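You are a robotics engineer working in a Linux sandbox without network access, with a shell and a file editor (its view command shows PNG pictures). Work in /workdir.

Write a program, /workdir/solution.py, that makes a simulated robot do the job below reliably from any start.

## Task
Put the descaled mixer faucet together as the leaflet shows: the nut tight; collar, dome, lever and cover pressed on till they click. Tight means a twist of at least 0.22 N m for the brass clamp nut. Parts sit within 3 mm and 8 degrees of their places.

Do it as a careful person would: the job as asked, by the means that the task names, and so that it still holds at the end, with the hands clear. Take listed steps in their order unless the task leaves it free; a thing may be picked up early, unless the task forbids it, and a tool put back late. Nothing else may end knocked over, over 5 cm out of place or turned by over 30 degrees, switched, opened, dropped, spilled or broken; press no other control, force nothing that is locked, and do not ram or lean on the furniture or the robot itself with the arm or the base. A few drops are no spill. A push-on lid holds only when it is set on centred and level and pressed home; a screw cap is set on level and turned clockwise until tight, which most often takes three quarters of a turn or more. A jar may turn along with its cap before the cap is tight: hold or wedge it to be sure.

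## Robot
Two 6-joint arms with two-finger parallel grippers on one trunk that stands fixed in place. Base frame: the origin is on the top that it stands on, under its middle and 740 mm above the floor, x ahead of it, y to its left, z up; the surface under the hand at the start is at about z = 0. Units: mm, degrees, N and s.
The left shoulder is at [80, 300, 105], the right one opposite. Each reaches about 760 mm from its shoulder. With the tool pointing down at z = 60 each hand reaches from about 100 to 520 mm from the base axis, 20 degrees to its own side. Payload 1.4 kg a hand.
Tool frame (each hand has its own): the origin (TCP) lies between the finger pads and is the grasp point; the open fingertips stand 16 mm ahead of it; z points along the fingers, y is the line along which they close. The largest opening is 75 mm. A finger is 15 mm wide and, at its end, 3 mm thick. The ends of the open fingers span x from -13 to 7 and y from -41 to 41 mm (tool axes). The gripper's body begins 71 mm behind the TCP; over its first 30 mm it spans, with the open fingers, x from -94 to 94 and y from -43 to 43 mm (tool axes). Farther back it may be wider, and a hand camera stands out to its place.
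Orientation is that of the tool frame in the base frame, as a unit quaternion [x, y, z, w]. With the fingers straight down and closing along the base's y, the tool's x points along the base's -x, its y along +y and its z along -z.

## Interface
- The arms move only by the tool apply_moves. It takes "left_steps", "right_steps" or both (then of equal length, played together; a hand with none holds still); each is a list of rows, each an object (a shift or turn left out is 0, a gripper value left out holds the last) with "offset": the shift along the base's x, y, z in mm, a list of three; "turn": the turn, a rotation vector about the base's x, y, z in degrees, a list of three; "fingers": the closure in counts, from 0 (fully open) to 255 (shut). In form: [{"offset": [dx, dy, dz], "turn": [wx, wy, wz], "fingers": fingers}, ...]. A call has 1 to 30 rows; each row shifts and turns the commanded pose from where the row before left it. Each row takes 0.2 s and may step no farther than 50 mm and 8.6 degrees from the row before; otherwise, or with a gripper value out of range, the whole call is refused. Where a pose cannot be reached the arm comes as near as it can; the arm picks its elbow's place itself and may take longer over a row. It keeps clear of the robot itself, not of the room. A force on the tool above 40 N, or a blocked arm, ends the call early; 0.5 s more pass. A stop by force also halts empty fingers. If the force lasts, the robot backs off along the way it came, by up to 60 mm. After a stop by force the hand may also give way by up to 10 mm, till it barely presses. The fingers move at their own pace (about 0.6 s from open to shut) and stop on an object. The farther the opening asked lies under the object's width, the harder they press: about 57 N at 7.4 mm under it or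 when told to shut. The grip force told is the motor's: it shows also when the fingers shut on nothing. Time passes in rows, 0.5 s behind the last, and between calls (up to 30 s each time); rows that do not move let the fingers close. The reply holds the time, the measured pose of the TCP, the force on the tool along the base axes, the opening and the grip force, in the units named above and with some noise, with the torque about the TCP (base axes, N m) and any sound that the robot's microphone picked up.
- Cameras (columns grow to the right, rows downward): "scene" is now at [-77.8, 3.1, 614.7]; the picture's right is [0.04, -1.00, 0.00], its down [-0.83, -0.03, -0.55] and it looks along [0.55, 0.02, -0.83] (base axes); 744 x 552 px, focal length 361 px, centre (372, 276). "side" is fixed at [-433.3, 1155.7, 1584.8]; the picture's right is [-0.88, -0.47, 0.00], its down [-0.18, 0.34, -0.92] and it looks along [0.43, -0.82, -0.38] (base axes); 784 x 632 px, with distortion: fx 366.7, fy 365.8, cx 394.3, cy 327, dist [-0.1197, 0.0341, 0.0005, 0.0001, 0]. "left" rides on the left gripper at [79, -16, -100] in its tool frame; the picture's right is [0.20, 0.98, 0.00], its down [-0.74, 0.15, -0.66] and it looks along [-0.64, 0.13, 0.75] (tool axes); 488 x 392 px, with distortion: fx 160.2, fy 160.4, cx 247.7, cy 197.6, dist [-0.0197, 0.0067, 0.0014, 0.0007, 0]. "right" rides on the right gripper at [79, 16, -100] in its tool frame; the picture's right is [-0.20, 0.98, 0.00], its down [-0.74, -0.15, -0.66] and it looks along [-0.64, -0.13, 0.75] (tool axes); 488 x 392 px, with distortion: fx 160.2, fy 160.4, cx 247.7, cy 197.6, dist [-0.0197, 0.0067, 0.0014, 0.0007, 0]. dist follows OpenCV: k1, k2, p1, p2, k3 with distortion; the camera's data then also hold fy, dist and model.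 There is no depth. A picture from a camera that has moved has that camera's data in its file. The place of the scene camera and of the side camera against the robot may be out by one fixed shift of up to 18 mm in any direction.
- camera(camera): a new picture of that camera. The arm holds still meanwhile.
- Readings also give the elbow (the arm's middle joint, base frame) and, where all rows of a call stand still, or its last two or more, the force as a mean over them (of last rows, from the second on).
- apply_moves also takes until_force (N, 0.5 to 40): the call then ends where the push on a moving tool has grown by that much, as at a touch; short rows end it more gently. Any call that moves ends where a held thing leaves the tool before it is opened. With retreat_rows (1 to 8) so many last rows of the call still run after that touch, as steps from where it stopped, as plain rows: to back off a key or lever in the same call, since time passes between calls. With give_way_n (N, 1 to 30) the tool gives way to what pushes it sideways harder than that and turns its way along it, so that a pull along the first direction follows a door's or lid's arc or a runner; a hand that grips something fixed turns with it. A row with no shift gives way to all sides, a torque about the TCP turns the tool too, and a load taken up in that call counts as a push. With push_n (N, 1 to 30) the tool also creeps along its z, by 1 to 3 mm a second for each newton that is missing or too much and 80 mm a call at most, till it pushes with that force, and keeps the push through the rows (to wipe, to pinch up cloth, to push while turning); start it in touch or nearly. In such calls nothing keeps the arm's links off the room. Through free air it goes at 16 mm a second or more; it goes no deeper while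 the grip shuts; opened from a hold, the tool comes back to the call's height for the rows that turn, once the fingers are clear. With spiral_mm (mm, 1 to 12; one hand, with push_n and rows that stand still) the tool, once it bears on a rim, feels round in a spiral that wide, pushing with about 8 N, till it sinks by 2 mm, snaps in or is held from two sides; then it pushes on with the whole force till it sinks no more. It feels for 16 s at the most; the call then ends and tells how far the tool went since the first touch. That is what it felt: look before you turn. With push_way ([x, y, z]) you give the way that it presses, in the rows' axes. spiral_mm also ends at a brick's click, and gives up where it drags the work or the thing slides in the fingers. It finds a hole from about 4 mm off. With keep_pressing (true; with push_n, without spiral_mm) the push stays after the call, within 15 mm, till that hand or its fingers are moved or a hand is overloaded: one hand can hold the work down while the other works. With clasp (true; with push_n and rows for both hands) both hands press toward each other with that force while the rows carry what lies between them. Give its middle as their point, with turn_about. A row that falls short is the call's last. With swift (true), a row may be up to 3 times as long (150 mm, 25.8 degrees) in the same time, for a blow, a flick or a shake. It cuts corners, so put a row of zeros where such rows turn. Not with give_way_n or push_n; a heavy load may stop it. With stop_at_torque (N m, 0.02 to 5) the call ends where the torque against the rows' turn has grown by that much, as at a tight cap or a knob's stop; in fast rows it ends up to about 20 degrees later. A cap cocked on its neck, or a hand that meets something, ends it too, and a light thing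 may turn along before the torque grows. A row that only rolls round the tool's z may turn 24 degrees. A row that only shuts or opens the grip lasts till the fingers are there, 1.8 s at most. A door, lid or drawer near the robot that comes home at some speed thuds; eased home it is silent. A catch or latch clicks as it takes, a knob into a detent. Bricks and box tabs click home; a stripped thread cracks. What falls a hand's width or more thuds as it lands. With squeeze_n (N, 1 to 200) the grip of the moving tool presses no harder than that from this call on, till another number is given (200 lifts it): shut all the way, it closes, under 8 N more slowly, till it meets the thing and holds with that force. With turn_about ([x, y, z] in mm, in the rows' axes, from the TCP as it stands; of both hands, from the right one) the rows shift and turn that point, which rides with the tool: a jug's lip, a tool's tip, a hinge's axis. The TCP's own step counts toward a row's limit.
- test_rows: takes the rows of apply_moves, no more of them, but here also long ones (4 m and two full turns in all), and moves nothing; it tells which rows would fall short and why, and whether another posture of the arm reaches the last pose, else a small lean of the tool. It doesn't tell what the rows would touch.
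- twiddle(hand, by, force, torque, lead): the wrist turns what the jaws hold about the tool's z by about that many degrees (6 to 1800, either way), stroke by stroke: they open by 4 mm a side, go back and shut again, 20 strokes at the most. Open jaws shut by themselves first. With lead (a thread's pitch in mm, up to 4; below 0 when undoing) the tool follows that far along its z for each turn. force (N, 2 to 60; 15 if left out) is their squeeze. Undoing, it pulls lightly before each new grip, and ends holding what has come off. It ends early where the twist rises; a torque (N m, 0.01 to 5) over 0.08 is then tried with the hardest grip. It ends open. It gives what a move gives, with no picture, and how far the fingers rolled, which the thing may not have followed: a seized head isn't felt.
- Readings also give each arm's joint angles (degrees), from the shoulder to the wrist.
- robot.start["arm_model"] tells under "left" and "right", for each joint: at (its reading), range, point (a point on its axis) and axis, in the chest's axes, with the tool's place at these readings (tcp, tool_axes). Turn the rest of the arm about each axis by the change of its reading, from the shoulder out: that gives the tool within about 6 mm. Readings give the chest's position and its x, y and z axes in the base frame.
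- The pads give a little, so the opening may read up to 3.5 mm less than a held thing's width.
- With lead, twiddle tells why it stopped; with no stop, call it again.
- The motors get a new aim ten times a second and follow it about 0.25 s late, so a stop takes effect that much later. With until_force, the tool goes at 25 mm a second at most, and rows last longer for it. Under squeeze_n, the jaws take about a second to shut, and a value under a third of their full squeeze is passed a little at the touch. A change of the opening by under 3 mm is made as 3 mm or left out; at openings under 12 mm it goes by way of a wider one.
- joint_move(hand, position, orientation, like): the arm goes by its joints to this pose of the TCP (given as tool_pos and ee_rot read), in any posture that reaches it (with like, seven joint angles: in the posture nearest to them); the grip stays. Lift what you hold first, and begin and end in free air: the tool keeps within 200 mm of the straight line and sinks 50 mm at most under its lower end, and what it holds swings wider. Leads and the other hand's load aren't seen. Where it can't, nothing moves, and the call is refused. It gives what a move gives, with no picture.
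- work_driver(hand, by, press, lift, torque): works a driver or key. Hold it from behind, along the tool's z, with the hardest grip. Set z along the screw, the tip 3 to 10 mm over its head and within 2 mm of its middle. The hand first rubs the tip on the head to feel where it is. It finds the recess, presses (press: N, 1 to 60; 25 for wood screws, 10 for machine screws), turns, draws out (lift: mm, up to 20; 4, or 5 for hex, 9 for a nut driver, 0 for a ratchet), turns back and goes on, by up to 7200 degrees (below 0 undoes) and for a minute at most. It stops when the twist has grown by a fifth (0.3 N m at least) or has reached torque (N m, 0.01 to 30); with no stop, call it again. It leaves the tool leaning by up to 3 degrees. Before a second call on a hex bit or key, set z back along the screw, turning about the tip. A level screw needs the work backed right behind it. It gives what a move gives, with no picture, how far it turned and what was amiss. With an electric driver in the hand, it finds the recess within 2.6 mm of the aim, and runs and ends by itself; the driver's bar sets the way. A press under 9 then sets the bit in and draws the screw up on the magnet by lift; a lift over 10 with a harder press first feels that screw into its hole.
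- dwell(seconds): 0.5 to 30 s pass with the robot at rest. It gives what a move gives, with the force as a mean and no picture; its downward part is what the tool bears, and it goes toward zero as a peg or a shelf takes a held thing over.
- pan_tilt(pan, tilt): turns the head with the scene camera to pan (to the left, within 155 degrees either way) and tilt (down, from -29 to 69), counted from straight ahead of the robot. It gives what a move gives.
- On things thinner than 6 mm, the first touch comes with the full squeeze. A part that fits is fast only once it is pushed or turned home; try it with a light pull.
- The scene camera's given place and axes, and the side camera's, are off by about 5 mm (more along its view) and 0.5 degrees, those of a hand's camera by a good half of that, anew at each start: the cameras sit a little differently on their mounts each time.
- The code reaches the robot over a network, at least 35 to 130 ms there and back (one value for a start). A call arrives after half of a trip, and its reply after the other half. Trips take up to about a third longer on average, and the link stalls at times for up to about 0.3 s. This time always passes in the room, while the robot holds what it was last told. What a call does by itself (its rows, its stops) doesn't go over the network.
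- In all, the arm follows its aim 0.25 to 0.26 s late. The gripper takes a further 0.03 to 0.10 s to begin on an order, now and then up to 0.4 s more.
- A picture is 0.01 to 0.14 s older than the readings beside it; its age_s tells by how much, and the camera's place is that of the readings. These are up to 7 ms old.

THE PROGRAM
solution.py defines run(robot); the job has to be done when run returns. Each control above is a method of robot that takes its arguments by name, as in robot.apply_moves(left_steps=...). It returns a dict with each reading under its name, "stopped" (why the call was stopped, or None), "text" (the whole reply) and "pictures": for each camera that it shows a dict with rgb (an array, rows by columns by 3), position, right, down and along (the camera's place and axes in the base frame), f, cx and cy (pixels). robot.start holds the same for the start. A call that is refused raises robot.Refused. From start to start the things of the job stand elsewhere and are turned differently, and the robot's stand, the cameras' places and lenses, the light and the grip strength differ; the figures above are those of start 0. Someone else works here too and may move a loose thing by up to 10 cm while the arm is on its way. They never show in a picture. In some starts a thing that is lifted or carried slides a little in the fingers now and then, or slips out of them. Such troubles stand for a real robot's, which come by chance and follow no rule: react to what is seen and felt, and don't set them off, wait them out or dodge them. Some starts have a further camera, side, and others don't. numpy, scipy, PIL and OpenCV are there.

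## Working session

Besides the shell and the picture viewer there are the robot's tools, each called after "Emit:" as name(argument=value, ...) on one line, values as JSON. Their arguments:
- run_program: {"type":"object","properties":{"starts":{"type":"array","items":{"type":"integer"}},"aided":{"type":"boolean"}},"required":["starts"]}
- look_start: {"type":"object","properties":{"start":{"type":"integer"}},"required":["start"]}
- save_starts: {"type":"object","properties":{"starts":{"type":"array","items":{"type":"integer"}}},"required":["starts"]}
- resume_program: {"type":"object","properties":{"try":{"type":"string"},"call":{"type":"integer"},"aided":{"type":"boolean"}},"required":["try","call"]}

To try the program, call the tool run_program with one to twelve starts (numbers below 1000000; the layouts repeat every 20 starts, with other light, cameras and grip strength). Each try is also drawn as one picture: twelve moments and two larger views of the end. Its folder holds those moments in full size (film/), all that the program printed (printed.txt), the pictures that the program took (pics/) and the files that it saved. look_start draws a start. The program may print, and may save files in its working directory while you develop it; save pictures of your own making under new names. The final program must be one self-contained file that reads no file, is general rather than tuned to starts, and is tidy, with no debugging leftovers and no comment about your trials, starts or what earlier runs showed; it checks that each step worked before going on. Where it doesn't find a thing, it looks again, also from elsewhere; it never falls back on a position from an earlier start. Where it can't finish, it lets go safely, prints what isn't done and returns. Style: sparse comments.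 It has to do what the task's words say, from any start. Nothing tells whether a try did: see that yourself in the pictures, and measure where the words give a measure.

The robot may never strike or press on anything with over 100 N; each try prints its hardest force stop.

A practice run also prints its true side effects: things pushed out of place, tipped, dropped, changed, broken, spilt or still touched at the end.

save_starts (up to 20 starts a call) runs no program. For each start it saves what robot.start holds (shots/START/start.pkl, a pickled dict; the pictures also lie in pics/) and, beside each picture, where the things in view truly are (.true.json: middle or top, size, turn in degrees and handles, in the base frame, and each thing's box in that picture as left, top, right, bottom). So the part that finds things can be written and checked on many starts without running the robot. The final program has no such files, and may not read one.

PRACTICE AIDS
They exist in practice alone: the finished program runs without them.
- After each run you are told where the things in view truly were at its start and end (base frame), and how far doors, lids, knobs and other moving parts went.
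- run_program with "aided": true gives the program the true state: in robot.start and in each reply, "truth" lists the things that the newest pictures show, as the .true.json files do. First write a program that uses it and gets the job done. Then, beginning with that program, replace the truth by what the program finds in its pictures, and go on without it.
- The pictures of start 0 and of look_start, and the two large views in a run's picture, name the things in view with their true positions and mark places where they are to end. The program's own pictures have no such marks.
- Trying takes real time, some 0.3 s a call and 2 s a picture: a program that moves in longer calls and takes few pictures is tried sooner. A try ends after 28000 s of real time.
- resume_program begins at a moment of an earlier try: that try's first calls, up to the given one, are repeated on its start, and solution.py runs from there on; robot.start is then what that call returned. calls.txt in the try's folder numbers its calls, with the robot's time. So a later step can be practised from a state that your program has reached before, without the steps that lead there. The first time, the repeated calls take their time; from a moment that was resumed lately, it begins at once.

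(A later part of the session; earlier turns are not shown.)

```bash
cd /workdir; cat src/g_job.py
```

```text
# ---------------------------------------------------------------- the job

# Doubts of a part just gripped, and of one that may have slid in the grip.
GRIPPED = (1.2, 0.3, 1.2, 0.5, 1.5, 0.5)
SLID = (4, 0.3, 4, 2, 8, 2)

# The twist in N m, over the joints' friction, at which the nut counts as tight.
TIGHT = 0.35
# Ways onto the faucet: height over the rim, dip, and shift toward the dipped side.
ENTRIES = {
    "over": [(6, 7, 3), (-1.5, 7, 3), (-3.5, 7, -4), (-7, 3, -4), (-12, 0, 0)],
    "hook": [(9, 12, 2), (1, 12, 2), (1, 12, -3.5), (-2, 5, -3), (-4.5, 1, -2)],
    "into": [(7, 9, -3), (-0.5, 9, -3), (-1, 9, 6), (-3, 8, 6), (-4.5, 3, 4), (-5, 0, 1)],
    "plain": [(4, 0, 0), (-5, 0, 0)],
    "on": [(4, 0, 0), (-2.5, 0, 0)],
}
# Tried in turn: shifts for a part that stays on the rim, and slants for one that wedges on the post.
ASIDES = [(0, 0), (0, 0), (0, 0), (1.5, 0), (-1.5, 0), (0, 1.2), (0, -1.2)]
SLANTS = [(0, 0), (0, -2), (0, 2), (2, 0), (-2, 0)]


class Job(Scene):
    def __init__(self, robot):
        super().__init__(robot)
        # The hand at work, its heading and lean at the faucet, and the poses of tool and part at the last grip.
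        self.worker, self.heading, self.lean, self.taken = self.arms[0], 0, 0, None

    def standing(self, part):
        return inverse(self.body.pose()) @ part.pose()

    def off_axis(self, part):
        return np.hypot(*self.standing(part)[:2, 3])

    def on_axis(self, part, held, z, heading, turn=(0, 0, 0)):
        """The tool pose that has the part, held so, on the faucet's axis with its foot at z."""
        place = self.body.pose() @ upright(z=z, yaw=part.kind.turn or 0)
        if part.kind.turn is None:
            place = place @ upright(yaw=heading - heading_of(place @ inverse(held)))
        return place @ frame(R=rot(turn)) @ inverse(held)

    def target(self, part, z, turn=(0, 0, 0)):
        return self.on_axis(part, self.worker.palm.T @ part.T, z, self.heading, turn)

    def centred(self, point, z, heading):
        """The tool pose that has this point of the tool on the faucet's axis."""
        return leaning(carry(self.body.pose(), [0, 0, z]), heading, self.lean) @ frame(-point)

    # Choosing how to take a part

    def plan_grasp(self, part):
        """An arm and a grasp that is free where the part lies and leaves room in the joints at the faucet, or None."""
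        kind, at, post = part.kind, part.pose(), self.body.pose()[:3, 3]
        least, wanted = {"key": (14, 26), "click": (3, 17)}.get(kind.fix, (3, 10))
        options = []
        for arm, lean, swing in product(self.arms, range(kind.lean, 51, 4), range(-100, 101, 10)):
            reach = np.linalg.norm(at[:2, 3] - arm.links.points[0, :2])
            grasp = part.grasp(arm, arm.radial(at[:3, 3]) + swing, lean)
            hover = self.on_axis(part, inverse(grasp) @ at, kind.hover, arm.radial(post))
            askew = abs(wrap(heading_of(hover) - arm.radial(post)))
            if reach < 620 and askew < (40 if kind.fix == "key" else 70) and (room := arm.room(hover)) > least:
                cost = lean + abs(swing) / 6 + askew / 4 + reach / 8 + 1.5 * max(0, wanted - room)
                # Where the part lies askew, the fingers keep high; a grasp that missed is not tried again soon.
                cost -= 3 * carry(grasp, PAD + np.outer((0.5, -0.5), [0, part.gape, 0]))[:, 2].min()
                cost += 20 * sum(apart(grasp, miss)[1] < 35 for miss in part.misses)
                if kind.name == "spout":
                    # Held along its pipe, it would droop and hide the post.
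                    cost += max(0, 35 - abs(wrap(heading_of(grasp) - bearing(-at[:3, 0])))) / 1.5
                options.append((cost, arm, grasp, raised(hover, kind.seat - kind.hover)))
        for berth, (_, arm, grasp, seated) in product((26, 18, 10), sorted(options, key=lambda option: option[0])):
            if (self.graspable(arm, part, grasp, berth)
                    and self.clear(arm, seated, part.gape, 4, self.faucet(), [self.other(arm)])
                    and arm.would_reach([raised(grasp, 60), grasp])):
                return arm, grasp
        return None

    def graspable(self, arm, part, grasp, berth=14):
        """Whether the hand can come down to this grasp, giving the faucet that berth."""
        middle = part.kind.hold * UP[None]
        jutting = [piece for piece in part.shape if isinstance(piece, Hull) and not piece.holds(middle, 0)]
        for dz, opening in product((0, 15), (part.kind.width, part.gape)):
            fingers = carry(inverse(part.pose()) @ raised(grasp, dz), arm.bulk(opening)[0])
            if any(piece.holds(fingers, 2.5).any() for piece in jutting):
                return False
        return arm.room(grasp, raised(grasp, 60)) > 5 and all(
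            self.clear(arm, raised(grasp, dz), part.gape, 4, [part, *self.ground], [self.other(arm)], berth)
            for dz in range(8 if part.pose()[2, 3] > SLAB - 5 else 0, 150, 20))

    def turn_on_tray(self, part):
        """Turns a part where it stands, so that a grasp will suit the faucet. Gives whether it could."""
        point, post = part.pose()[:3, 3], self.body.pose()[:3, 3]
        arm = self.arms[int(point[1] > 0)]
        wanted = wrap(part.kind.turn - bearing(self.standing(part)[:3, 0]) - arm.radial(post) + arm.radial(point))
        for share, middle in product((1, 0.8, 0.6, 0.4), sorted(range(-90, 91, 15), key=abs)):
            headings = arm.radial(point) + middle + share * wanted * np.linspace(-0.5, 0.5, 7)
            arc = [part.grasp(arm, heading, 6) for heading in headings]
            if all(self.graspable(arm, part, pose) for pose in arc) and arm.would_reach([raised(arc[0], 60), *arc]):
                self.take(arm, part, arc[0])
                arm.move(*[raised(part.grasp(arm, heading, 6), 5) for heading in headings], step=10)
                self.set_down(part, raised(arm.pose(), point[2] - part.pose()[2, 3]), point[2])
                return True
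        return False

    def move_over(self, part, holds, rest=np.eye(4), yaws=range(0, 360, 30)):
        """Takes the part by the first hold that will do, and sets it on a free spot of a tray. Gives whether it could."""
        others = [thing for thing in [self.body, *self.parts, *self.props.values()] if thing.present and thing is not part]
        places = [upright(*spot, TRAY, yaw) @ rest for spot, yaw in product(self.spots, yaws)]
        places = [place for place in places if not any(thing.holds(carry(place, part.cloud), 20) for thing in others)]
        for (heading, lean), arm in product(holds, self.arms):
            grasp = part.grasp(arm, heading, lean)
            if self.graspable(arm, part, grasp, 10) and arm.would_reach([raised(grasp, 60), grasp]):
                for place in sorted(places, key=lambda place: apart(place, part.pose())[0]):
                    goal = place @ inverse(part.pose()) @ grasp
                    if (arm.room(goal, raised(goal, 60)) > 8 and self.clear(arm, goal, part.gape, 3, [part, *self.ground])
                            and arm.would_reach([raised(goal, 60), goal])):
                        note("move over", part, arm=arm.side, lean=lean, swing=wrap(heading - arm.radial(grasp[:3, 3])), to=place[:2, 3])
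                        self.take(arm, part, grasp)
                        arm.move(raised(arm.pose(), 15), raised(arm.pose(), 60), step=12)
                        self.deposit(part, place @ inverse(arm.palm.T @ part.T), TRAY)
                        return True
        return False

    def stand_up(self, part):
        """Stands the toppled cartridge on its foot, or nearly so; else lays it with its stem toward the robot."""
        stem = bearing(part.pose()[:3, 0])
        for short in (0, 8, 16):
            rest = frame([17.3, 0, 0], rot([0, short - 90, 0])) @ frame([48, 0, 0])
            if self.move_over(part, [(stem, short - 36), (stem + 180, 36 - short)], rest):
                return True
        return self.move_over(part, product((stem, stem + 180), (0, 15, -15)), yaws=range(120, 241, 30))

    def choose_grasp(self, part):
        """Where no grasp suits, the hands make room, and then the part is turned or moved."""
        for attempt in range(5):
            if part.kind is not TOPPLED and (plan := self.plan_grasp(part)):
                return plan
            if not attempt:
                for arm in self.arms:
                    self.withdraw(arm)
            elif part.kind is TOPPLED and self.stand_up(part):
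                self.seek(part)
            elif part.kind is TOPPLED or not (part.kind.turn is not None and self.turn_on_tray(part)
                                              or self.move_over(part, product(range(0, 360, 20), (0, 12, -12, 24)))):
                break
        part.present = False
        raise Setback(f"no grasp suits the {part.name}")

    def watch(self, z):
        """Posts the idle hand where its camera sees the faucet across the working hand's view."""
        arm, post = self.other(self.worker), self.body.pose()[:3, 3]
        for across, lean in product((85, 100, 70, 115), (36, 44, 52)):
            facing = self.heading - arm.sign * across
            pose = leaning(carry(upright(*post, facing), [-150, 0, z + 45]), facing, lean)
            if apart(pose, arm.pose())[0] < 25:
                return
            if arm.room(pose) > 4 and self.clear(arm, pose, 75, 18, absent=[self.worker]) and arm.would_reach([pose]):
                with suppress(Setback):
                    return self.travel(arm, pose)
        self.withdraw(arm)

    def see_both(self):
        return [self.look(arm, [self.body]) for arm in (self.worker, self.other(self.worker))]

    # Taking a part

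    def take(self, arm, part, grasp):
        """Closes in on the part under the hand's camera and grips it."""
        kind, inner = part.kind, inverse(part.pose()) @ grasp
        self.worker = arm
        self.travel(arm, raised(grasp, 60))
        part.put(None, part.pose(), ASKEW if tilt(part.pose()) > 3 else LOOSE)
        for height, within in ((16, 2), (0, 0.8)):
            expected = part.pose()
            shot = self.look(arm, self.anchors if part.astray else [self.trays[kind.tray]])
            met = self.locate(shot, part, expected[:2, 3], 110)
            note("approach", part, [shot], met=met)
            if height and not met or max(apart(expected, part.pose())) > 12 or abs(expected - part.pose())[2, 3] > 3:
                part.present = met > 0
                raise Setback(f"the {part.name} is not where it was")
            arm.grip(part.gape)
            arm.settle(raised(part.pose() @ inner, height), within, plumb=1 if kind.aside else 0.5)
        self.taken = self.close_on(part)

    def close_on(self, part):
        """Grips the part between the fingers. Gives the poses that tool and part had."""
        arm, kind, lay = self.worker, part.kind, part.pose()
        arm.grip(0, kind.squeeze)
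        note("gripped", part, opening=arm.opening)
        if not part.fills(arm.opening):
            part.present, part.misses = False, part.misses + [arm.pose()]
            raise Setback(f"the grip missed the {part.name}")
        part.misses, held = [], inverse(arm.pose()) @ lay
        held[1, 3] -= carry(held, [0, 0, kind.hold])[1] + arm.sign * kind.aside
        arm.palm.put(arm.tool, arm.pose() @ frame(PAD), GRIPPED)
        part.put(arm.palm, arm.pose() @ held, (0, 0, 0, 0, 0, 2))
        return arm.pose(), lay

    def lay(self, part, z):
        """Takes the part to lie loose at this height under where it was."""
        at = part.pose()
        part.put(None, upright(*at[:2, 3], z, bearing(at[:3, 0])), LOOSE)
        part.shape, part.astray = part.kind.shape(GREY), True

    def set_down(self, part, pose, z):
        arm = self.worker
        arm.move(raised(pose, -1), step=4, free=False)
        arm.grip(part.gape)
        self.lay(part, z)
        arm.move(raised(arm.pose(), 60))
        arm.grip(75)

    def deposit(self, part, pose, z):
        self.travel(self.worker, raised(pose, 50))
        self.worker.settle(raised(pose, 25), 2)
        self.set_down(part, pose, z)

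    def in_hand(self, part, shots, floor):
        """Fits the held part, which may have slid or swung in the grip. Gives the share met."""
        arm, before = self.worker, self.world.save()
        guesses = [arm.palm.pose() @ nudge([0, 0, shift, 0, pitch, 0]) for shift, pitch in product((0, 5), (-9, 0, 9))]
        met = self.world.match(shots, [part], floor, guesses, mover=arm.palm, anew=SLID, sure=0.3)
        if met < 0.8 * part.kind.shows:
            self.world.restore(before)
            swings = product(range(-72, 73, 6), (0,) if part.kind.turn is None else (-14, -7, 0, 7, 14))
            poses = [arm.palm.pose() @ nudge([0, 0, 0, 0, pitch, 0]) @ part.T @ upright(yaw=yaw) for pitch, yaw in swings]
            shifts = lattice(-18, 18, 0, 0, -18, 18, 2) @ arm.pose()[:3, :3].T
            guesses += [pose @ inverse(part.T) for pose in shots[0].best(part.shape, poses, shifts, 4)]
            met = self.world.match(shots, [part], floor, guesses, mover=arm.palm, anew=SLID, sure=0.9 * part.kind.shows)
        return met

    def check_grip(self, part, shots, must_show):
        met = self.in_hand(part, shots, 0.3 if must_show else 0.22)
        note("lifted" if must_show else "align", part, shots, met=met, opening=self.worker.opening)
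        slid, swung = apart(self.worker.palm.T, frame(PAD))
        if must_show and not met or slid > 8 or swung > 14 or not part.fills(self.worker.opening):
            raise Setback(f"the {part.name} slid in the grip")

    def pick(self, part):
        arm, grasp = self.choose_grasp(part)
        outward = arm.radial(self.body.pose()[:3, 3])
        entry = self.on_axis(part, inverse(grasp) @ part.pose(), part.kind.meets, outward)
        self.worker, self.heading, self.lean = arm, heading_of(entry), 180 - tilt(entry)
        note("plan", part, arm=arm.side, heading=heading_of(grasp), lean=self.lean, post=self.heading, room=arm.room(entry))
        self.watch(part.kind.meets)
        self.take(arm, part, grasp)
        arm.move(raised(arm.pose(), 15), raised(arm.pose(), 60), step=12)
        part.shape = part.kind.shape()
        self.check_grip(part, [self.look(arm, [])], True)

    # Starting a part on the faucet

    def align(self, part):
        for gap in (9, 6):
            self.watch(part.kind.meets)
            shots = self.see_both()
            if not any(shot.met[self.body] for shot in shots):
                raise Setback("the faucet is out of sight")
            self.check_grip(part, shots, False)
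            if self.off_axis(part) > 4:
                self.worker.settle(self.target(part, max(self.standing(part)[2, 3], part.kind.meets + gap)), 2)
            self.worker.settle(self.target(part, part.kind.meets + gap), 0.6, 4)

    def tipped(self, part, dz, angle, shift):
        """The tool pose with the part over its place, one side dipped and shifted that way."""
< truncated lines 264-330 >
...         self.align(part)
            self.engage(part, aside)
            twist = 0 if kind.entry in ("hook", "on") else self.sinks(part)
            if twist is not None:
                if kind.fix not in ("drop", "screw"):
                    self.bring_down(part, twist)
                if kind.entry != "on" or part.fast:
                    return
            note("BLOCKED", part)
            self.lift(part, kind.meets + 10)
        raise Setback(f"the {part.name} does not go on")

    def press(self, part, point):
        """Presses the part down; one that clicks, ever harder until it does."""
        arm = self.worker
        for force in (5, 12, 18, 24, 29) if part.kind.fix == "click" else (5,):
            if arm.clicked:
                break
            if not arm.push(point, force):
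                self.withdraw(self.other(arm))
            note("pressed", n=force, z=arm.pose()[2, 3], force=arm.force[2])
        arm.push(point, 0)
        part.fast = arm.clicked

    def rise(self, part):
        arm, kind = self.worker, part.kind
        arm.move(raised(arm.pose(), max(kind.meets + kind.hold + 30 - arm.pose()[2, 3], 5)), step=10, free=False)
        arm.grip(75)

    def place(self, part):
        """Takes the part to sit in its place on the faucet."""
        part.become(part.kinds[0])
        seat = upright(z=part.kind.seat, yaw=bearing(self.standing(part)[:3, 0]))
        part.put(self.body, self.body.pose() @ seat, (0.5, 0.5, 2, 0.5, 0.5, 3))
        part.shape = part.kind.shape()
        for below in self.loaded(self.body)[1:]:
            below.doubt((0.2, 0.2, 0.2, 0.3, 0.3, 0.7))

    def release(self, part):
        self.worker.grip(part.gape)
        self.place(part)
        self.rise(part)

    def mount(self, part):
        part.carried = True
        for arm in self.arms:
            arm.clicked = False
        self.travel(self.worker, self.target(part, part.kind.hover))
        checkpoint(self, f"{self.parts.index(part)}a")
        self.put_on(part)
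        self.release(part)
        part.astray = False

    # Making it fast

    def face(self, part):
        """Hands the work to the arm that can best put a finger on the high side of a part that hangs askew."""
        post, across = self.body.pose()[:3, 3], bearing(part.pose()[:3, 2]) + 90
        swings = {arm: wrap(2 * (across - arm.radial(post))) / 2 for arm in self.arms
                  if arm is self.worker or arm.room(self.centred(TIP, part.kind.hover + 15, arm.radial(post))) > 8}
        arm = min(swings, key=lambda arm: abs(swings[arm]) - 10 * (arm is self.worker))
        if arm is not self.worker:
            self.withdraw(self.worker)
        self.worker, self.heading = arm, arm.radial(post)
        self.watch(part.kind.meets)
        return swings[arm]

    def tamp(self, part, swing):
        """Presses the part home with the fingertips; one that hangs askew is first levelled by its high side."""
        kind, at = part.kind, self.standing(part)
        first, inset = kind.meets + kind.top, np.zeros(3)
        if tilt(at) > 6:
            swing = swing / 4 + self.face(part)
            middle = kind.straddle / 2 + 1.5
            high = carry(at, middle * unit(at[2, :3] * [1, 1, 0]) + kind.top * UP)
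            first = max(first, high[2])
            inset = min(0, np.hypot(*high[:2]) + 1 - middle) * self.body.pose()[:3, :3] @ unit(high * [1, 1, 0])
        self.place(part)
        arm, heights = self.worker, np.linspace(kind.meets - 2, kind.seat, int((kind.meets - kind.seat) / 12) + 2) + kind.top
        for heading in self.heading + np.clip(swing, -55, 55) * np.linspace(1, 0, 8):
            above, lowest = self.centred(TIP, first + 20, heading), self.centred(TIP, heights[-1], heading)
            if (arm.room(lowest) > 3 and self.clear(arm, lowest, kind.straddle, 4, self.faucet(), [self.other(arm)])
                    and arm.would_reach([above, lowest])):
                break
        self.travel(arm, above)
        arm.grip(kind.straddle)
        self.see_both()
        arm.settle(frame(inset) @ self.centred(TIP, first + 7, heading), 0.6, 4)
        arm.move(frame(inset) @ self.centred(TIP, first, heading), self.centred(TIP, heights[0], heading), step=2, free=False)
        for z in heights[1:]:
            arm.move(self.centred(TIP, z, heading), step=3, free=False)
            if carry(arm.pose(), TIP)[2] > z + 7:
                break
        note("tamped", tip=carry(inverse(self.body.pose()) @ arm.pose(), TIP), swing=heading - self.heading, wanted=swing, inset=np.linalg.norm(inset), arm=arm.side)
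        self.press(part, carry(arm.pose(), TIP))
        arm.move(self.centred(TIP, first + 8, heading), step=8, free=False)
        self.rise(part)

    def around(self, part, heading, dz=0):
        return self.centred(PAD, part.kind.seat + part.kind.hold + 2 + dz, heading)

    def farthest(self, part, step):
        """How far the hand can swing round the nut in this direction."""
        arm, headings = self.worker, [self.heading]
        for heading in self.heading + step * np.arange(1, 30):
            pose = self.around(part, heading, -2)
            if arm.room(pose, raised(pose, 30)) < 4 or not self.clear(arm, pose, 75, 4, self.faucet()):
                break
            headings.append(heading)
        while len(headings) > 1 and not arm.would_reach([self.around(part, heading, -2) for heading in headings[::-3][::-1]]):
            headings.pop()
        return headings[-1]

    def screw_down(self, part):
        """Turns the nut clockwise in strokes about the post until it is tight."""
        arm, idle = self.worker, []
        self.withdraw(self.other(arm))
        self.travel(arm, self.around(part, self.heading, 45))
        arm.move(self.around(part, self.heading), step=10)
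        first, last = self.farthest(part, 5), self.farthest(part, -5) + 10
        for _ in range(int(2500 / max(first - last, 20))):
            arm.move(*[self.around(part, heading) for heading in np.linspace(heading_of(arm.pose()), first, 9)[1:]], step=16)
            self.body.doubt((0.5, 0.5, 0, 0, 0, 1))
            self.look(arm, [self.body])
            note("regrip", part, span=[first, last], idle=idle[-1] if idle else 0)
            arm.settle(self.around(part, first), 1.5)
            arm.grip(0)
            if not part.fills(arm.opening):
                raise Setback("the grip missed the nut")
            part.fast = self.stroke(part, last, idle)
            arm.grip(75)
            if part.fast:
                break
        arm.move(*[self.around(part, heading) for heading in np.linspace(heading_of(arm.pose()), self.heading, 5)[1:]], step=16)
        self.rise(part)

    def stroke(self, part, last, idle):
        """One stroke. Where the twist rises over that of the idle strokes, small steps tell whether the nut is tight."""
        arm = self.worker
        for _ in range(6):
            friction, start = np.median(idle or [0.15]), heading_of(arm.pose())
            if start < last + 4:
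                break
            arc = [self.around(part, heading, -1.5) for heading in np.linspace(start, last, 9)[1:]]
            if arm.move(*arc, step=7, free=False, stop_at_torque=TIGHT) and arm.moment[2] < friction + 0.15:
                idle.append(arm.moment[2])
                break
            start = heading_of(arm.pose())
            for k in range(1, 8):
                arm.move(self.around(part, start - 1.5 * k, -1.5), free=False)
                note("feel", heading=start - 1.5 * k, at=heading_of(arm.pose()), m=arm.moment[2] / 10)
                if arm.moment[2] > friction + TIGHT:
                    arm.push(arm.pose()[:3, 3], 0)
                    return True
                if k > 3 and arm.moment[2] < friction + 0.1:
                    break
        return False

    def seated(self, part):
        """Looks whether the part sits in its place, or else where on the faucet it is stuck."""
        kind = part.kind
        self.place(part)
        self.body.doubt((2, 2, 0, 0, 0, 3) if kind.fix == "screw" else (1, 1, 0, 0, 0, 0.5))
        self.watch(kind.meets)
        shots = self.see_both()
        stuck = [raised(part.pose(), dz) for dz in np.arange(6, kind.meets - kind.seat + 3, 6)]
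        if kind.fix in ("drop", "slide"):
            stuck += [self.body.pose() @ upright(0, 0, kind.meets - 6, yaw) @ frame([angle / 15, 0, 0], rot([0, angle, 0]))
                      for yaw, angle in product(range(0, 360, 45), (14, 30))]
        for z in kind.meets + np.arange(-14, 5, 4) if part.astray else ():
            stuck += shots[0].best(part.shape, part.askew(part.pose(), z), lattice(-12, 12, -12, 12, 0, 0, 2), 2)
        least = 0.1 + 0.85 * kind.shows if part.astray else 0.9 * kind.shows
        met = self.world.match(shots, [part], least, stuck, anew=(1.5, 1.5, 3, 5, 5, 2), sure=least)
        note("released", part, shots, met=met, fast=int(part.fast), lean=bearing(part.pose()[:3, 2]) - self.heading)
        height = self.standing(part)[2, 3] - kind.seat
        part.seen = met > 0 and height > -2.8
        return part.seen and height < 2.8

    def swivel(self, part):
        """Looks down on the spout, and turns it by its hub until it points as the leaflet shows."""
        arm = self.worker
        for _ in range(4):
            self.go_and_see(arm, carry(part.pose(), [110, 0, 0])[:2])
            shots = self.see_both()
            part.doubt((0, 0, 0, 0, 0, 6))
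            met = self.world.match(shots, [part], 0.3, [part.pose() @ upright(yaw=yaw) for yaw in range(-15, 16, 3)])
            miss = wrap(part.kind.turn - bearing(self.standing(part)[:3, 0]))
            note("swivel", part, shots, met=met)
            if met and abs(miss) < 3:
                return
            self.travel(arm, self.around(part, self.heading, 75))
            arm.move(self.around(part, self.heading, 20), step=10)
            arm.settle(self.around(part, self.heading), 1.2)
            arm.grip(0, 25)
            arm.move(self.around(part, self.heading + miss), step=3, free=False)
            part.correct([0, 0, 0, 0, 0, miss])
            self.release(part)
        raise Setback(f"the {part.name} does not point the right way")

    def secure(self, part):
        for swing in (0, -40, 40, -20, None):
            part.fast &= part.kind.fix != "click" or self.worker.clicked
            if (part.fast or part.kind.fix not in ("click", "screw")) and self.seated(part):
                return
            if swing is None:
                raise Setback(f"the {part.name} does not seat")
            if part.kind.fix == "screw":
                self.screw_down(part)
            else:
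                self.tamp(part, swing)

    # When a step goes wrong

    def put_back(self, part):
        """Sets the held part down where it was taken, as level as the hand can."""
        arm, (gripped, lay) = self.worker, self.taken
        if self.off_axis(part) < 60:
            self.lift(part, max(part.kind.hover, self.standing(part)[2, 3] + 5))
            if self.standing(part)[2, 3] < part.kind.hover - 6:
                raise Setback(f"the {part.name} does not come off the faucet")
        level = lay @ inverse(arm.palm.T @ part.T)
        pose = next((pose for pose in (level, blend(level, gripped, 0.5))
                     if arm.room(pose) > 3 and self.clear(arm, pose, part.gape, 2, self.ground)), gripped)
        self.deposit(part, pose, lay[2, 3])

    def free_hand(self, part):
        arm = self.worker
        if self.held(arm) and part.fills(arm.opening):
            return self.release(part) if self.entered(part) else self.put_back(part)
        if self.held(arm):
            if self.off_axis(part) < 40:
                self.place(part)
            else:
                self.lay(part, part.kind.lies)
                part.present = False
        arm.grip(max(part.gape, arm.opening))
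        arm.move(raised(arm.pose(), np.clip(240 - arm.pose()[2, 3], 5, 60)), step=10, free=False)
        arm.grip(75)

    def take_off(self, part):
        """Grips a part that is stuck on top of the faucet, and lifts it off."""
        arm = self.worker
        self.travel(arm, raised(part.grasp(arm, self.heading, self.lean), 40))
        shots = self.see_both()
        self.world.match(shots, [part], 0.3)
        note("take off", part, shots)
        grasp = part.grasp(arm, self.heading, self.lean)
        arm.move(raised(grasp, 15), step=10)
        arm.settle(grasp, 1)
        self.close_on(part)
        self.lift(part, max(part.kind.hover, self.standing(part)[2, 3] + 8))

    def seek(self, part):
        """Looks for a part that has gone missing, first near by."""
        self.lay(part, part.kind.lies)
        last, part.present = part.pose()[:2, 3], False
        if not self.find([part], last, 150):
            self.hunt(part, last, 300)

    def recover(self, part):
        """Frees the hand and finds out where the part is. One that shows nowhere may still be on the faucet."""
        self.free_hand(part)
        part.astray = True
        if part.present and part.parent is self.body and not self.seated(part):
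            part.present = part.seen
            if part.seen and not self.entered(part) and part.kind.entry != "hook":
                self.take_off(part)
        if not part.present:
            try:
                self.seek(part)
            except Setback:
                if not part.carried:
                    raise
                self.place(part)

    def install(self, part):
        trouble = None
        for _ in range(14):
            try:
                if trouble or not part.present:
                    self.recover(part)
                if part.parent is None:
                    self.pick(part)
                if self.held(self.worker):
                    self.mount(part)
                self.secure(part)
                if part.kind.fix == "rest":
                    self.swivel(part)
                part.done = True
                return
            except Setback as setback:
                trouble = setback
                print(f"Setback: {setback}.")
                note("SETBACK " + str(setback))
        raise trouble

    def work(self):
        failures = (Setback, self.robot.Refused)
        try:
            self.survey()
            checkpoint(self, "s")
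            for part in self.parts:
                self.install(part)
                checkpoint(self, self.parts.index(part))
            print("The faucet is put together.")
        except failures as trouble:
            left = [part for part in self.parts if not part.done]
            print(f"Stopped: {trouble}. Not done: {', '.join(part.name for part in left)}.")
            for _ in range(2):
                with suppress(*failures):
                    self.free_hand(left[0])
        for arm in self.arms:
            with suppress(*failures):
                self.withdraw(arm)


def run(robot):
    Job(robot).work()
```

```bash
cd /workdir; sed -n 262,332p src/g_job.py; cat dev/main10.py; cat dev/z_dev.py
```

```text
    def tipped(self, part, dz, angle, shift):
        """The tool pose with the part over its place, one side dipped and shifted that way."""
        z = part.kind.meets + dz
        level, foot = self.target(part, z), carry(self.body.pose(), [0, 0, z])
        ahead = unit(level[:3, 2] * [1, 1, 0])
        side = {"hook": -self.worker.sign * level[:3, 1], "into": ahead}.get(part.kind.entry, -ahead)
        return frame(foot + shift * side, rot(angle * np.cross(UP, side))) @ frame(-foot) @ level

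    def engage(self, part, aside):
        """Dips one edge past the rim, draws it against the wall there, and levels the part going down."""
        arm, offset = self.worker, frame(rot([0, 0, self.heading]) @ [*aside, 0])
        way = [offset @ self.tipped(part, *pose) for pose in ENTRIES[part.kind.entry]]
        if not arm.would_reach(way):
            self.withdraw(self.other(arm))
        arm.settle(way[0], 0.8, 3)
        arm.move(*way[1:], step=2, free=False)

    def lower(self, part, z, turn=(0, 0, 0)):
        """Takes the part along the axis to this height. Gives whether it kept up."""
        start = self.standing(part)[2, 3]
        for height in np.linspace(start, z, int(abs(start - z) / 13) + 2)[1:]:
            self.worker.move(self.target(part, height, turn), step=3, free=False)
            if self.standing(part)[2, 3] > max(height, part.kind.seat + 4) + 7:
                return False
        return True

    def lift(self, part, z):
        self.worker.settle(raised(self.worker.pose(), z - self.standing(part)[2, 3]), 2, 4)

    def entered(self, part):
        at = self.standing(part)
        return self.off_axis(part) < 6 and tilt(at) < 8 and part.kind.meets - at[2, 3] > (6 if part.kind.fix == "key" else 3.5)

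    def seen_to_enter(self, part):
        shots = self.see_both()
        self.in_hand(part, shots, 0.25)
        note("depth", part, shots, opening=self.worker.opening)
        return self.entered(part)

    def sinks(self, part):
        """Eases the engaged part in. Gives the twist at which it went, or None."""
        kind, first = part.kind, ENTRIES[part.kind.entry][-1][0]
        tries = [(dz, 0) for dz in range(first, -14, -4)] + [(-11, twist) for twist in (4, -4, 8, -8) if kind.fix == "key"]
        for dz, twist in tries:
            if (dz, twist) != tries[0]:
                self.lower(part, kind.meets + dz, twist * UP)
            if self.seen_to_enter(part):
                return twist
            if tilt(self.standing(part)) > 8 or self.off_axis(part) > 1.8:
                break
        return None

    def bring_down(self, part, twist):
        """Takes the part down to its seat; where it wedges, it is drawn back and goes on at another slant."""
        kind = part.kind
        for slant in SLANTS:
            if self.lower(part, kind.seat + (8 if kind.fix == "slide" else -2), (*slant, twist)):
                break
            note("WEDGED", part)
            back = min(self.standing(part)[2, 3] + 12, kind.meets - 7)
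            self.worker.move(self.target(part, back, twist * UP), step=3, free=False)
        if kind.fix != "slide":
            self.press(part, carry(part.pose(), [0, 0, kind.hold]))

    def put_on(self, part):
        """Puts the held part on the faucet; where it stays on the rim, it is lifted and aimed anew."""
        kind = part.kind
        for aside in ASIDES:
            self.align(part)
            self.engage(part, aside)
            twist = 0 if kind.entry in ("hook", "on") else self.sinks(part)
def main(job):
    s=int(os.getcwd().split('start')[-1]); rng=np.random.default_rng(s); job.survey(); job.watch=lambda z:None
    job.hunt=lambda *a:(_ for _ in ()).throw(Setback('not near'))
    def regain(part,n=4):
        for k in range(n):
            try:
                job.recover(part); checkpoint(job,f'd{len(DEV["calls"])}'); job.pick(part); say('REGAINED',part.name,k); return True
            except Setback as e: note('SETBACK '+str(e))
        say('GAVE UP',part.name); job.free_hand(part)
    cart=job.parts[6]; job.pick(cart)
    for rep in range(2):
        arm=job.worker; at=cart.pose(); way=rng.uniform(0,360)
        for d in way+np.arange(0,360,40):
            R=rot(48*rot([0,0,d])[0]); goal=frame([*at[:2,3],32],R@at[:3,:3])@inverse(arm.palm.T@cart.T)
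            if arm.room(goal)>5 and job.clear(arm,goal,60,3,job.ground) and arm.would_reach([goal]): break
        job.travel(arm,goal); note('INJECT topple',cart); arm.grip(50); arm.opening=0.
        if not regain(cart): break
    else: job.put_back(cart)
    part=job.parts[[5,7,8,10][s%4]]; job.pick(part); arm=job.worker
    for k in range(40):
        p=carry(job.body.pose(),[rng.uniform(-40,40),rng.choice([-1,1])*rng.uniform(62,75),SLAB]); goal=upright(*p,rng.uniform(0,360))@inverse(arm.palm.T@part.T)
        if arm.room(goal,raised(goal,50))>5 and job.clear(arm,raised(goal,8),part.gape,3) and arm.would_reach([goal]): break
    job.deposit(part,goal,SLAB); part.present=False; note('INJECT slab',part); regain(part,3)
# ================= development only
import pickle, time, traceback, os
np.set_printoptions(precision=1, suppress=True, linewidth=220)
DEV = dict(n=0, job=None, log=None, truth={}, calls=[], t0=time.time())
def truth_pose(t):
    n=t['name']; T=upright(t['centre'][0],t['centre'][1],t['foot_top_z'][0],t['yaw']-90)
    return T@upright({'swivel spout':-70.5,'mixer lever':-33,'blue mixer cartridge':-1.5}.get(n,0))
class Recorder:
    def __init__(s, robot): s._r=robot; s.start=robot.start; s.Refused=robot.Refused; s.note(robot.start)
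    def note(s, r):
        if r.get('truth'):
            for n in {t['name'] for t in r['truth']}:
                new=[t for t in r['truth'] if t['name']==n]; old=DEV['truth'].get(n,[])
                if 'ring' in n and len(new)==1 and old: old=sorted(old,key=lambda t:np.linalg.norm(np.subtract(t['centre'],new[0]['centre'])))[-1:]; new+=[t for t in old if t['centre']!=new[0]['centre']]
                DEV['truth'][n]=new
    def __getattr__(s, name):
        def call(**kw):
            r=getattr(s._r,name)(**kw); s.note(r)
            DEV['calls'].append((name,kw,{k:(v if k!='pictures' else {c:dict(p,rgb=cv2.imencode('.png',p['rgb'])[1]) for c,p in v.items() if name=='camera'}) for k,v in r.items()}))
            if name not in('test_rows','camera'):
                extra=[l for l in r['text'].split('\n') if l.strip() and 'joints allow' not in l and not l.startswith(('left_','right_','chest','head pan','time','stops so far'))]
                if r.get('stopped') or extra: say('   ',name,'stopped:',r.get('stopped'),'|',' '.join(extra)[:260])
            return r
        return call
def say(*a): print(*a,file=DEV['log'],flush=True)
def overlay(shot,things,sc=2):
    w=shot.camera.world; B=w.blockers(shot); im=(255*(shot.rgb/255.)**.8).astype(np.uint8); C=shot.camera.pose()
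    im=cv2.resize(im,None,fx=sc,fy=sc,interpolation=cv2.INTER_CUBIC)
    for t in things:
        for u in np.round((shot.trace(t.shape,t.pose(),C,B)[1]+.5)*sc-.5).astype(int): im[u[1],u[0]]=(255,0,255) if t.parent is None else (0,255,255)
    return im[::-1,::-1]
def true_of(thing):
    ts=[t for n,l in DEV['truth'].items() if thing.name in n for t in l]
    return min(ts,key=lambda t:np.linalg.norm(truth_pose(t)[:3,3]-thing.pose()[:3,3])) if ts else None
def short(n): return {'white glide ring':'WR','black seal ring':'BR','faucet body':'body'}.get(n,n[:4])
def note(tag,part=None,shots=None,**kw):
    job=DEV['job']; s=f"[{DEV.get('base',0)+len(DEV['calls'])}] {tag}"
    if part is not None:
        near=job.body.present and np.hypot(*job.standing(part)[:2,3])<40
        T=job.standing(part) if near else part.pose(); s+=f" {short(part.name)} {'on' if near else 'at'} {T[:3,3]} t{tilt(T):.1f} y{bearing(T[:3,0]):.1f}"
        if part.parent is not None and part.parent.name=='palm' and shots:
            x=inverse(frame(PAD))@part.parent.T; s+=f" palm {x[:3,3].round().astype(int)}{rotvec(x[:3,:3]).round().astype(int)}"
        t=true_of(part)
        if t and shots:
            P=truth_pose(t)
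            if near and 'faucet body' in DEV['truth']: P=inverse(truth_pose(DEV['truth']['faucet body'][0]))@P
            s+=f" TRUE {P[:3,3].round().astype(int)} t{t['tilt']} y{bearing(P[:3,0]):.0f}"
    if shots:
        for x in shots:
            s+=' |'
            for t,v in getattr(x,'met',{}).items():
                if v or t is part or t is job.body: s+=f" {short(t.name)}{v:.2f}".replace('0.','.')
                if part is None and v and true_of(t):
                    P=truth_pose(true_of(t)); d=np.r_[t.pose()[:3,3]-P[:3,3],wrap(bearing(t.pose()[:3,0])-bearing(P[:3,0]))].round().astype(int)
                    s+='('+','.join(map(str,d[:3 if hasattr(t,'kind') and t.kind.turn is None else 4]))+')'
        DEV['n']+=1; s+=f" #{DEV['n']}"
        cv2.imwrite(f"v{DEV['n']:03d}.jpg",np.hstack([overlay(x,[t for t in job.world.things if t.present and t.shape and t.name not in('tool','camera','prop')]) for x in shots])[:,:,::-1],[1,92])
    say(s,*[f"{k}={np.round(v,2 if abs(np.asarray(v)).max()<1 else 1) if not isinstance(v,str) else v}" for k,v in kw.items()])
def checkpoint(job,name):
    w=job.world; ix={id(t):k for k,t in enumerate(w.things)}
    plain=lambda o:{k:v for k,v in vars(o).items() if isinstance(v,(np.ndarray,float,int,bool,str)) and k not in('cloud','gape')}
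    st=dict(cov=w.cov,things=[(None if t.parent is None else ix[id(t.parent)],plain(t)) for t in w.things],arms=[plain(a) for a in job.arms],job=(job.arms.index(job.worker),job.heading,job.lean,job.taken),start=DEV['start'],truth=DEV['truth'])
    pickle.dump(st,open(f"ck_{name}.pkl",'wb')); say('CHECKPOINT',name,'call',DEV.get('base',0)+len(DEV['calls']),'cpu',round(time.process_time()))
def resume(robot,path):
    st=pickle.load(open('/workdir/runs/'+path,'rb')); DEV['start']=robot.start=st['start']; DEV['truth']=st['truth']; job=DEV['job']=Job(robot); w=job.world; w.cov=st['cov']
    for t,(p,d) in zip(w.things,st['things']): vars(t).update(d); t.parent=None if p is None else w.things[p]
    r=robot.dwell(seconds=0.5); k,job.heading,job.lean,job.taken=st['job']; job.worker=job.arms[k]
    for a,d in zip(job.arms,st['arms']): vars(a).update(d); a.read(r)
    for p in job.parts:
        if p.parent is not None: p.shape=p.kind.shape()
    return job
def run(robot):
    DEV['log']=open('log.txt','w'); rec=Recorder(robot)
    try:
        DEV['start']=dict(robot.start); RES=globals().get('RESUME')
        if RES: DEV['base']=RES[1]
        job=DEV['job']=resume(rec,RES[0]) if RES else Job(rec); main(job)
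    except Exception:
        say(traceback.format_exc()); print(traceback.format_exc()[-150:])
    say('wall',round(time.time()-DEV['t0']),'cpu',round(time.process_time()))
    pickle.dump((DEV['start'],DEV['calls']),open('calls.pkl','wb'))
```

```bash
cd /workdir; cat src/f_scene.py
```

```text
# ---------------------------------------------------------------- the scene

# The middle and the half width of the bench within the arms' reach.
AHEAD, BENCH = np.array([330.0, 0.0]), 520
# Doubts of a part that lies flat, and of one that lies partly on something.
LOOSE = (4, 4, 0.3, 0.1, 0.1, 3)
ASKEW = (4, 4, 1.5, 4, 4, 3)


class Part(Thing):
    """Its parent is nothing while it lies about, then a palm, then the faucet's body."""

    def __init__(self, world, kind):
        super().__init__(world, kind.name)
        self.kinds, self.misses = [kind] + [TOPPLED] * (kind is CARTRIDGE), []
        self.carried = self.astray = self.seen = self.fast = self.done = False
        self.become(kind)

    def become(self, kind):
        self.kind, self.shape = kind, kind.shape(GREY)
        self.gape = kind.width + 14 if kind.aside else min(75, kind.width + 28)
        eyes = np.array([(300.0, 200, 150), (-300, 200, -150), (0, -300, 20)])
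        corners = [piece.corners[::3] for piece in self.shape if isinstance(piece, Hull)]
        self.cloud = np.vstack([edges_of(self.shape, eye)[::4, :3] for eye in eyes] + corners)

    def fills(self, opening):
        return -min(5, self.kind.width / 2) < opening - self.kind.width < 2.5

    def grasp(self, arm, heading, lean):
        """The tool pose that grips it: short of the floor unless it lies on its rails, and deeper after misses."""
        at, kind = self.pose(), self.kind
        hold = kind.hold if abs(at[2, 3] - kind.lies) < 3 and tilt(at) < 3 else max(kind.hold, 7.5)
        hold -= min(len(self.misses), 3) * (kind.top < 12)
        return at @ leaning([0, 0, hold], heading - bearing(at[:3, 0]), lean) @ frame([0, arm.sign * kind.aside, 0] - PAD)

    def askew(self, pose, floor):
        """The pose at various slopes, with the lowest edge on the floor."""
        slopes = [(0, 0), *product((11, 22), range(0, 360, 45))]
        turns = [rot(angle * rot([0, 0, way])[0]) @ pose[:3, :3] for angle, way in slopes]
        return [frame([*pose[:2, 3], floor - (self.cloud @ turn[2]).min()], turn) for turn in turns]

    def drooping(self, pose):
        """The pose in which it lies when it is off its prop."""
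        edge = np.array([self.kind.width / 2, 0, 0])
        return pose @ frame(edge, rot([0, 13, 0])) @ frame(-edge)


class Scene:
    """Where everything is: finds things, and moves the hands freely among them."""

    def __init__(self, robot):
        self.robot, self.world = robot, World()
        self.arms = [Arm(robot, self.world, side) for side in ("right", "left")]
        self.body = Thing(self.world, "faucet body", body_shape())
        self.trays = {name: Thing(self.world, name + " tray", tray_shape(look))
                      for name, look in (("yellow", YELLOW), ("orange", ORANGE))}
        self.parts = [Part(self.world, kind) for kind in STEPS]
        self.props = {part: Thing(self.world, "prop", [Hull(box(*part.kind.prop), swell=-4)])
                      for part in self.parts if part.kind.prop}
        self.leaflet = Thing(self.world, "leaflet", leaflet_shape(), self.trays["orange"])
        self.leaflet.present, self.spots = False, []
        self.anchors = [self.body, *self.trays.values()]
        self.ground = [*self.trays.values(), *self.props.values()]
        for thing in [self.body] + self.ground + self.parts:
            thing.T, thing.present = upright(yaw=180), False

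    def other(self, arm):
        return self.arms[arm is self.arms[0]]

    def held(self, arm):
        return [part for part in self.parts if part.parent is arm.palm]

    def faucet(self):
        return [self.body] + [part for part in self.parts if part.parent is self.body]

    # Moving among things

    def clear(self, arm, pose, opening, margin, ignore=(), absent=(), berth=7):
        """Whether the hand, with what it holds, is free at this pose. The fingers may touch what is ignored."""
        away = [thing for each in (arm, *absent) for thing in (each.tool, each.camera)]
        fingers, hand = (carry(pose, points) for points in arm.bulk(opening))
        held, faucet = self.held(arm), self.faucet()
        near = np.vstack([fingers] + [carry(pose @ arm.palm.T @ part.T, part.cloud) for part in held])
        for thing in self.world.things:
            if thing.present and thing.shape and thing not in away + held:
                wide = berth if thing in faucet else 7
                if thing.holds(hand, max(margin, wide)) or thing not in ignore and thing.holds(near, max(margin, wide - 7)):
                    return False
        return hand[:, 2].min() > 12 + margin / 2

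    def passable(self, arm, start, way, margin):
        ends, least = (start, way[-1]), min(1.5, arm.links.margin(arm.links.q) - 1)
        for a, b in zip([start] + way, way):
            for k in np.linspace(0, 1, int(max(np.divide(apart(a, b), (20, 10)))) + 2)[1:]:
                pose = arm.eased(blend(a, b, k))
                free = min(apart(pose, end)[0] for end in ends)
                if arm.room(pose) < least or free > 12 and not self.clear(arm, pose, arm.opening, min(margin, 0.3 * free - 2)):
                    return False
        return True

    def travel(self, arm, goal):
        """Moves to the goal by the lowest free way. An idle hand that bars all ways steps aside."""
        start, other = arm.pose(), self.other(arm)
        ways = [[goal]]
        for height in np.arange(max(start[2, 3], goal[2, 3]), 310, 25):
            for shares in ((0, 1), (0.3, 1), (0, 0.7), (0.3, 0.7), (0.5,), (0,)):
                vias = [blend(start, goal, k) for k in shares]
                ways.append([raised(via, height - via[2, 3]) for via in vias] + [goal])
        ways += [[start @ frame([0, y, -60]), goal] for y in (0, 50, -50)]
        movable = not self.held(other) and min(apart(other.pose(), other.home)[0], apart(goal, arm.home)[0]) > 30
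        for margin, way in product((18,) if movable else (18, 11, 6), ways):
            if self.passable(arm, start, way, margin) and arm.would_reach(way):
                return arm.move(*way)
        if not movable:
            raise Setback(f"the {arm.side} hand finds no free way")
        self.withdraw(other)
        return self.travel(arm, goal)

    def withdraw(self, arm):
        if apart(arm.pose(), arm.home)[0] > 25:
            self.travel(arm, arm.home)

    # Finding things

    def look(self, arm, anchors):
        """A picture, in which the anchors fix the camera's pose."""
        shot = arm.shoot()
        for thing in anchors:
            shot.met[thing] = thing.present and self.world.match([shot], self.loaded(thing), 0.54)
            if thing.present and not shot.met[thing]:
                arm.tool.doubt(2.5 * arm.WOBBLE * self.in_view(shot, thing, thing.pose()))
                shot.met[thing] = self.locate_anchor(shot, thing, thing.pose()[:2, 3], 120)
        return shot

    def in_view(self, shot, anchor, pose):
        points = carry(pose, np.outer((90, 140) if anchor is self.body else (0,), UP))
        return shot.shows(shot.project(points, shot.camera.pose()), 40).any()

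    def loaded(self, anchor):
        return [anchor] + [part for part in self.parts if part.done and part.parent is anchor]

    def locate(self, shot, thing, centre, span):
        """Searches one picture for the thing. Gives the share of its outline that was met, or 0."""
        if thing in self.anchors:
            return self.locate_anchor(shot, thing, centre, span)
        if thing.present or not thing.astray:
            return self.locate_part(shot, thing, centre, span)
        for kind in thing.kinds:
            thing.become(kind)
            if met := self.locate_part(shot, thing, centre, span):
                return met
        return 0

    def locate_anchor(self, shot, thing, centre, span):
        poses = shot.search(thing.shape, [*centre, 0], span, 12, bearing(thing.pose()[:3, 0]) + np.arange(-90, 90, 10))
        poses = [pose for pose in [thing.pose()] * thing.present + poses if self.in_view(shot, thing, pose)][:4]
        things = self.loaded(thing)
        if not poses:
            return 0
        return self.world.match([shot], things, 0.4 if things[1:] else 0.5, poses, COARSE,
                                anew=(30, 30, 0.1, 0.03, 0.03, 10), sure=0.5)

    def locate_part(self, shot, part, centre, span):
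        def vacant(pose):
            others = [other.pose() for other in self.parts if other.present and other is not part]
            return (np.hypot(*(pose - self.body.pose())[:2, 3]) > 35 and all(apart(pose, other)[0] > 28 for other in others)
                    and not self.leaflet.holds(pose[None, :3, 3], 10))

        def plausible():
            near = [guess for guess in guesses if apart(guess, part.pose())[0] < 15 and kind.fix == "key"]
            return vacant(part.pose()) and (not near or apart(near[0], part.pose())[1] < 30)

        kind, yaw, guesses, askew = part.kind, bearing(part.pose()[:3, 0]), [], []
        hub = [piece for piece in part.shape if isinstance(piece, Tube) or isinstance(piece, Rim) and piece.r > 5]
        shape, yaws = (hub, [yaw]) if hub else (part.shape, range(0, 360, 15))
        for level in (kind.lies, SLAB) if part.astray else (kind.lies,):
            for pose in [pose for pose in shot.search(shape, [*centre, level], span, 3, yaws) if vacant(pose)][:3]:
                if kind.fix == "key":
                    pose = shot.rib_pose(part.shape, pose)
                elif kind.prop:
                    turns = [pose @ upright(yaw=turn) for turn in range(0, 360, 4)]
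                    pose, = shot.best(part.shape, turns, lattice(-2, 2, -2, 2, 0, 0, 2), 1)
                guesses += self.rests(part, pose, shot.camera.pose()[:3, 3])
                askew += part.askew(pose, self.floor(pose[:3, 3])) if part.astray else []
        met = self.world.match([shot], [part], 0.12 + kind.shows / 2, guesses, anew=(8, 8, 0.3, 0.2, 0.2, 8),
                               sure=kind.shows, allowed=plausible)
        if askew:
            better, askew = max(met, kind.shows) + 0.08, shot.best(part.shape, askew, lattice(-12, 12, -12, 12, 0, 0, 2), 5)
            met = self.world.match([shot], [part], better, askew, anew=ASKEW, sure=better, allowed=plausible) or met
        return met

    def floor(self, point):
        for thing, half, height in [(self.body, (70, 100), SLAB)] + [(tray, (135, 120), TRAY) for tray in self.trays.values()]:
            if thing.present and (abs(carry(inverse(thing.pose()), point)[:2]) < half).all():
                return height
        return 0

    def rests(self, part, pose, eye):
        """The ways in which a part can lie that is seen like this from the eye."""
        if not part.astray:
            return [pose]
        floor, ray = self.floor(pose[:3, 3]), (pose[:3, 3] - eye) / (pose[2, 3] - eye[2])
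        poses = [frame((z - pose[2, 3]) * ray) @ pose for z in ({floor, part.kind.lies} if floor == TRAY else {floor})]
        return poses + [part.drooping(pose) for pose in poses if part.kind.prop]

    def go_and_see(self, arm, point, swings=(0, 30, -30, 60, -60)):
        """Brings the hand's camera over the point. Gives whether it could."""
        for swing in swings:
            for lean in (6, 16, 26, 36):
                heading = arm.radial(point) + swing
                pose = leaning(carry(upright(*point, 0, heading), [25 - 4.8 * lean, 0, 195]), heading, lean)
                if arm.room(pose) > 3 and self.clear(arm, pose, 75, 12) and arm.would_reach([pose]):
                    with suppress(Setback):
                        self.travel(arm, pose)
                        return True
        return False

    def find(self, things, centre, span, rounds=1):
        """Looks around the centre, from ever other places, until all the things are seen. Gives whether they were."""
        for swings in ((0, 30, -30, 60, -60), (45, 70), (-45, -70))[:rounds]:
            for offset in ((0, 0), (0, -0.55), (0, 0.55), (-0.45, 0)):
                point = centre + span * np.array(offset)
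                arm = self.arms[int(point[1] > 0)]
                if self.go_and_see(arm, point, swings):
                    shot = self.look(arm, [anchor for anchor in self.anchors if anchor not in things])
                    for thing in things:
                        shot.met[thing] = self.locate(shot, thing, centre, span)
                    note("find", None, [shot], joints=arm.links.T)
                    things = [thing for thing in things if not (shot.met[thing] and self.confirmed(thing))]
                    if not things:
                        return True
        return False

    def confirmed(self, thing):
        """A part that is found astray has to show in the same place from another side."""
        if thing in self.parts and thing.astray:
            at = thing.pose()
            arm = self.arms[int(at[1, 3] > 0)]
            for swings in ((40, 60, 20), (-40, -60, -20)):
                if self.go_and_see(arm, at[:2, 3], swings):
                    shot = self.look(arm, self.anchors)
                    met = self.locate(shot, thing, at[:2, 3], 30)
                    note("confirm", thing, [shot], met=met)
                    if met > 0.9 * thing.kind.shows and apart(at, thing.pose())[0] < 16:
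                        return True
            thing.present = False
        return thing.present

    def hunt(self, thing, centre, span):
        """Looks for the thing where it is likely to be, and then all over the bench."""
        if not (self.find([thing], centre, span, 3) or self.find([thing], AHEAD, BENCH)):
            raise Setback(f"the {thing.name} is nowhere to be seen")

    def survey(self):
        shots = {}
        for arm in self.arms:
            arm.move(leaning(arm.pose()[:3, 3] + [-20, 0, 70], heading_of(arm.pose()), 16))
            shots[arm] = [Shot(self.robot.start["pictures"][arm.side], arm.camera), arm.shoot()]
        self.hunt(self.body, AHEAD, 300)
        for arm in self.arms:
            self.go_and_see(arm, self.body.pose()[:2, 3] + [0, 70 * arm.sign])
            shots[arm].append(self.look(arm, [self.body]))
            arm.find_fingertips(shots[arm])
            note("tie", None, shots[arm][-1:], joints=arm.links.T, mount=arm.camera.T[:3, 3] - arm.mount[:3, 3])
        for (name, tray), arm in zip(self.trays.items(), self.arms):
            self.hunt(tray, AHEAD + [0, 290 * arm.sign], 350)
            parts = [part for part in self.parts if part.kind.tray == name]
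            for part in parts:
                part.T = upright(*tray.pose()[:2, 3], yaw=180)
            self.find(parts, tray.pose()[:2, 3], 170)
        for part, prop in self.props.items():
            if part.present:
                prop.put(self.trays[part.kind.tray], part.pose(), (0, 0))
        self.spots = [part.pose()[:2, 3] for part in self.parts if part.present and part.kind.lies == TRAY]
        self.leaflet.present = True
```

```bash
cd /workdir; for s in 308 314; do echo == $s; tail -n 12 runs/035_start$s/log.txt | cut -c1-220; tail -n 8 runs/035_start$s/printed.txt | cut -c1-200; done
```

```text
== 308
                 ~~~~~~~~~~~~~~~~~^^^^^^
  File "solution.py", line 1307, in choose_grasp
    elif part.kind is TOPPLED or not (part.kind.turn is not None and self.turn_on_tray(part)
                                                                     ~~~~~~~~~~~~~~~~~^^^^^^
  File "solution.py", line 1263, in turn_on_tray
    self.take(arm, part, arc[0])
    ~~~~~~~~~^^^^^^^^^^^^^^^^^^^
  File "solution.py", line 1344, in take
    raise Setback(f"the {part.name} is not where it was")
<run_path>.Setback: the cartridge is not where it was

wall 96 cpu 19
ile "solution.py", line 1344, in take
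    raise Setback(f"the {part.name} is not where it was")
<run_path>.Setback: the cartridge is not where it was

== 314
                 ~~~~~~~~~~~~~~~~~^^^^^^
  File "solution.py", line 1307, in choose_grasp
    elif part.kind is TOPPLED or not (part.kind.turn is not None and self.turn_on_tray(part)
                                                                     ~~~~~~~~~~~~~~~~~^^^^^^
  File "solution.py", line 1263, in turn_on_tray
    self.take(arm, part, arc[0])
    ~~~~~~~~~^^^^^^^^^^^^^^^^^^^
  File "solution.py", line 1344, in take
    raise Setback(f"the {part.name} is not where it was")
<run_path>.Setback: the cartridge is not where it was

wall 108 cpu 22
ile "solution.py", line 1344, in take
    raise Setback(f"the {part.name} is not where it was")
<run_path>.Setback: the cartridge is not where it was
```

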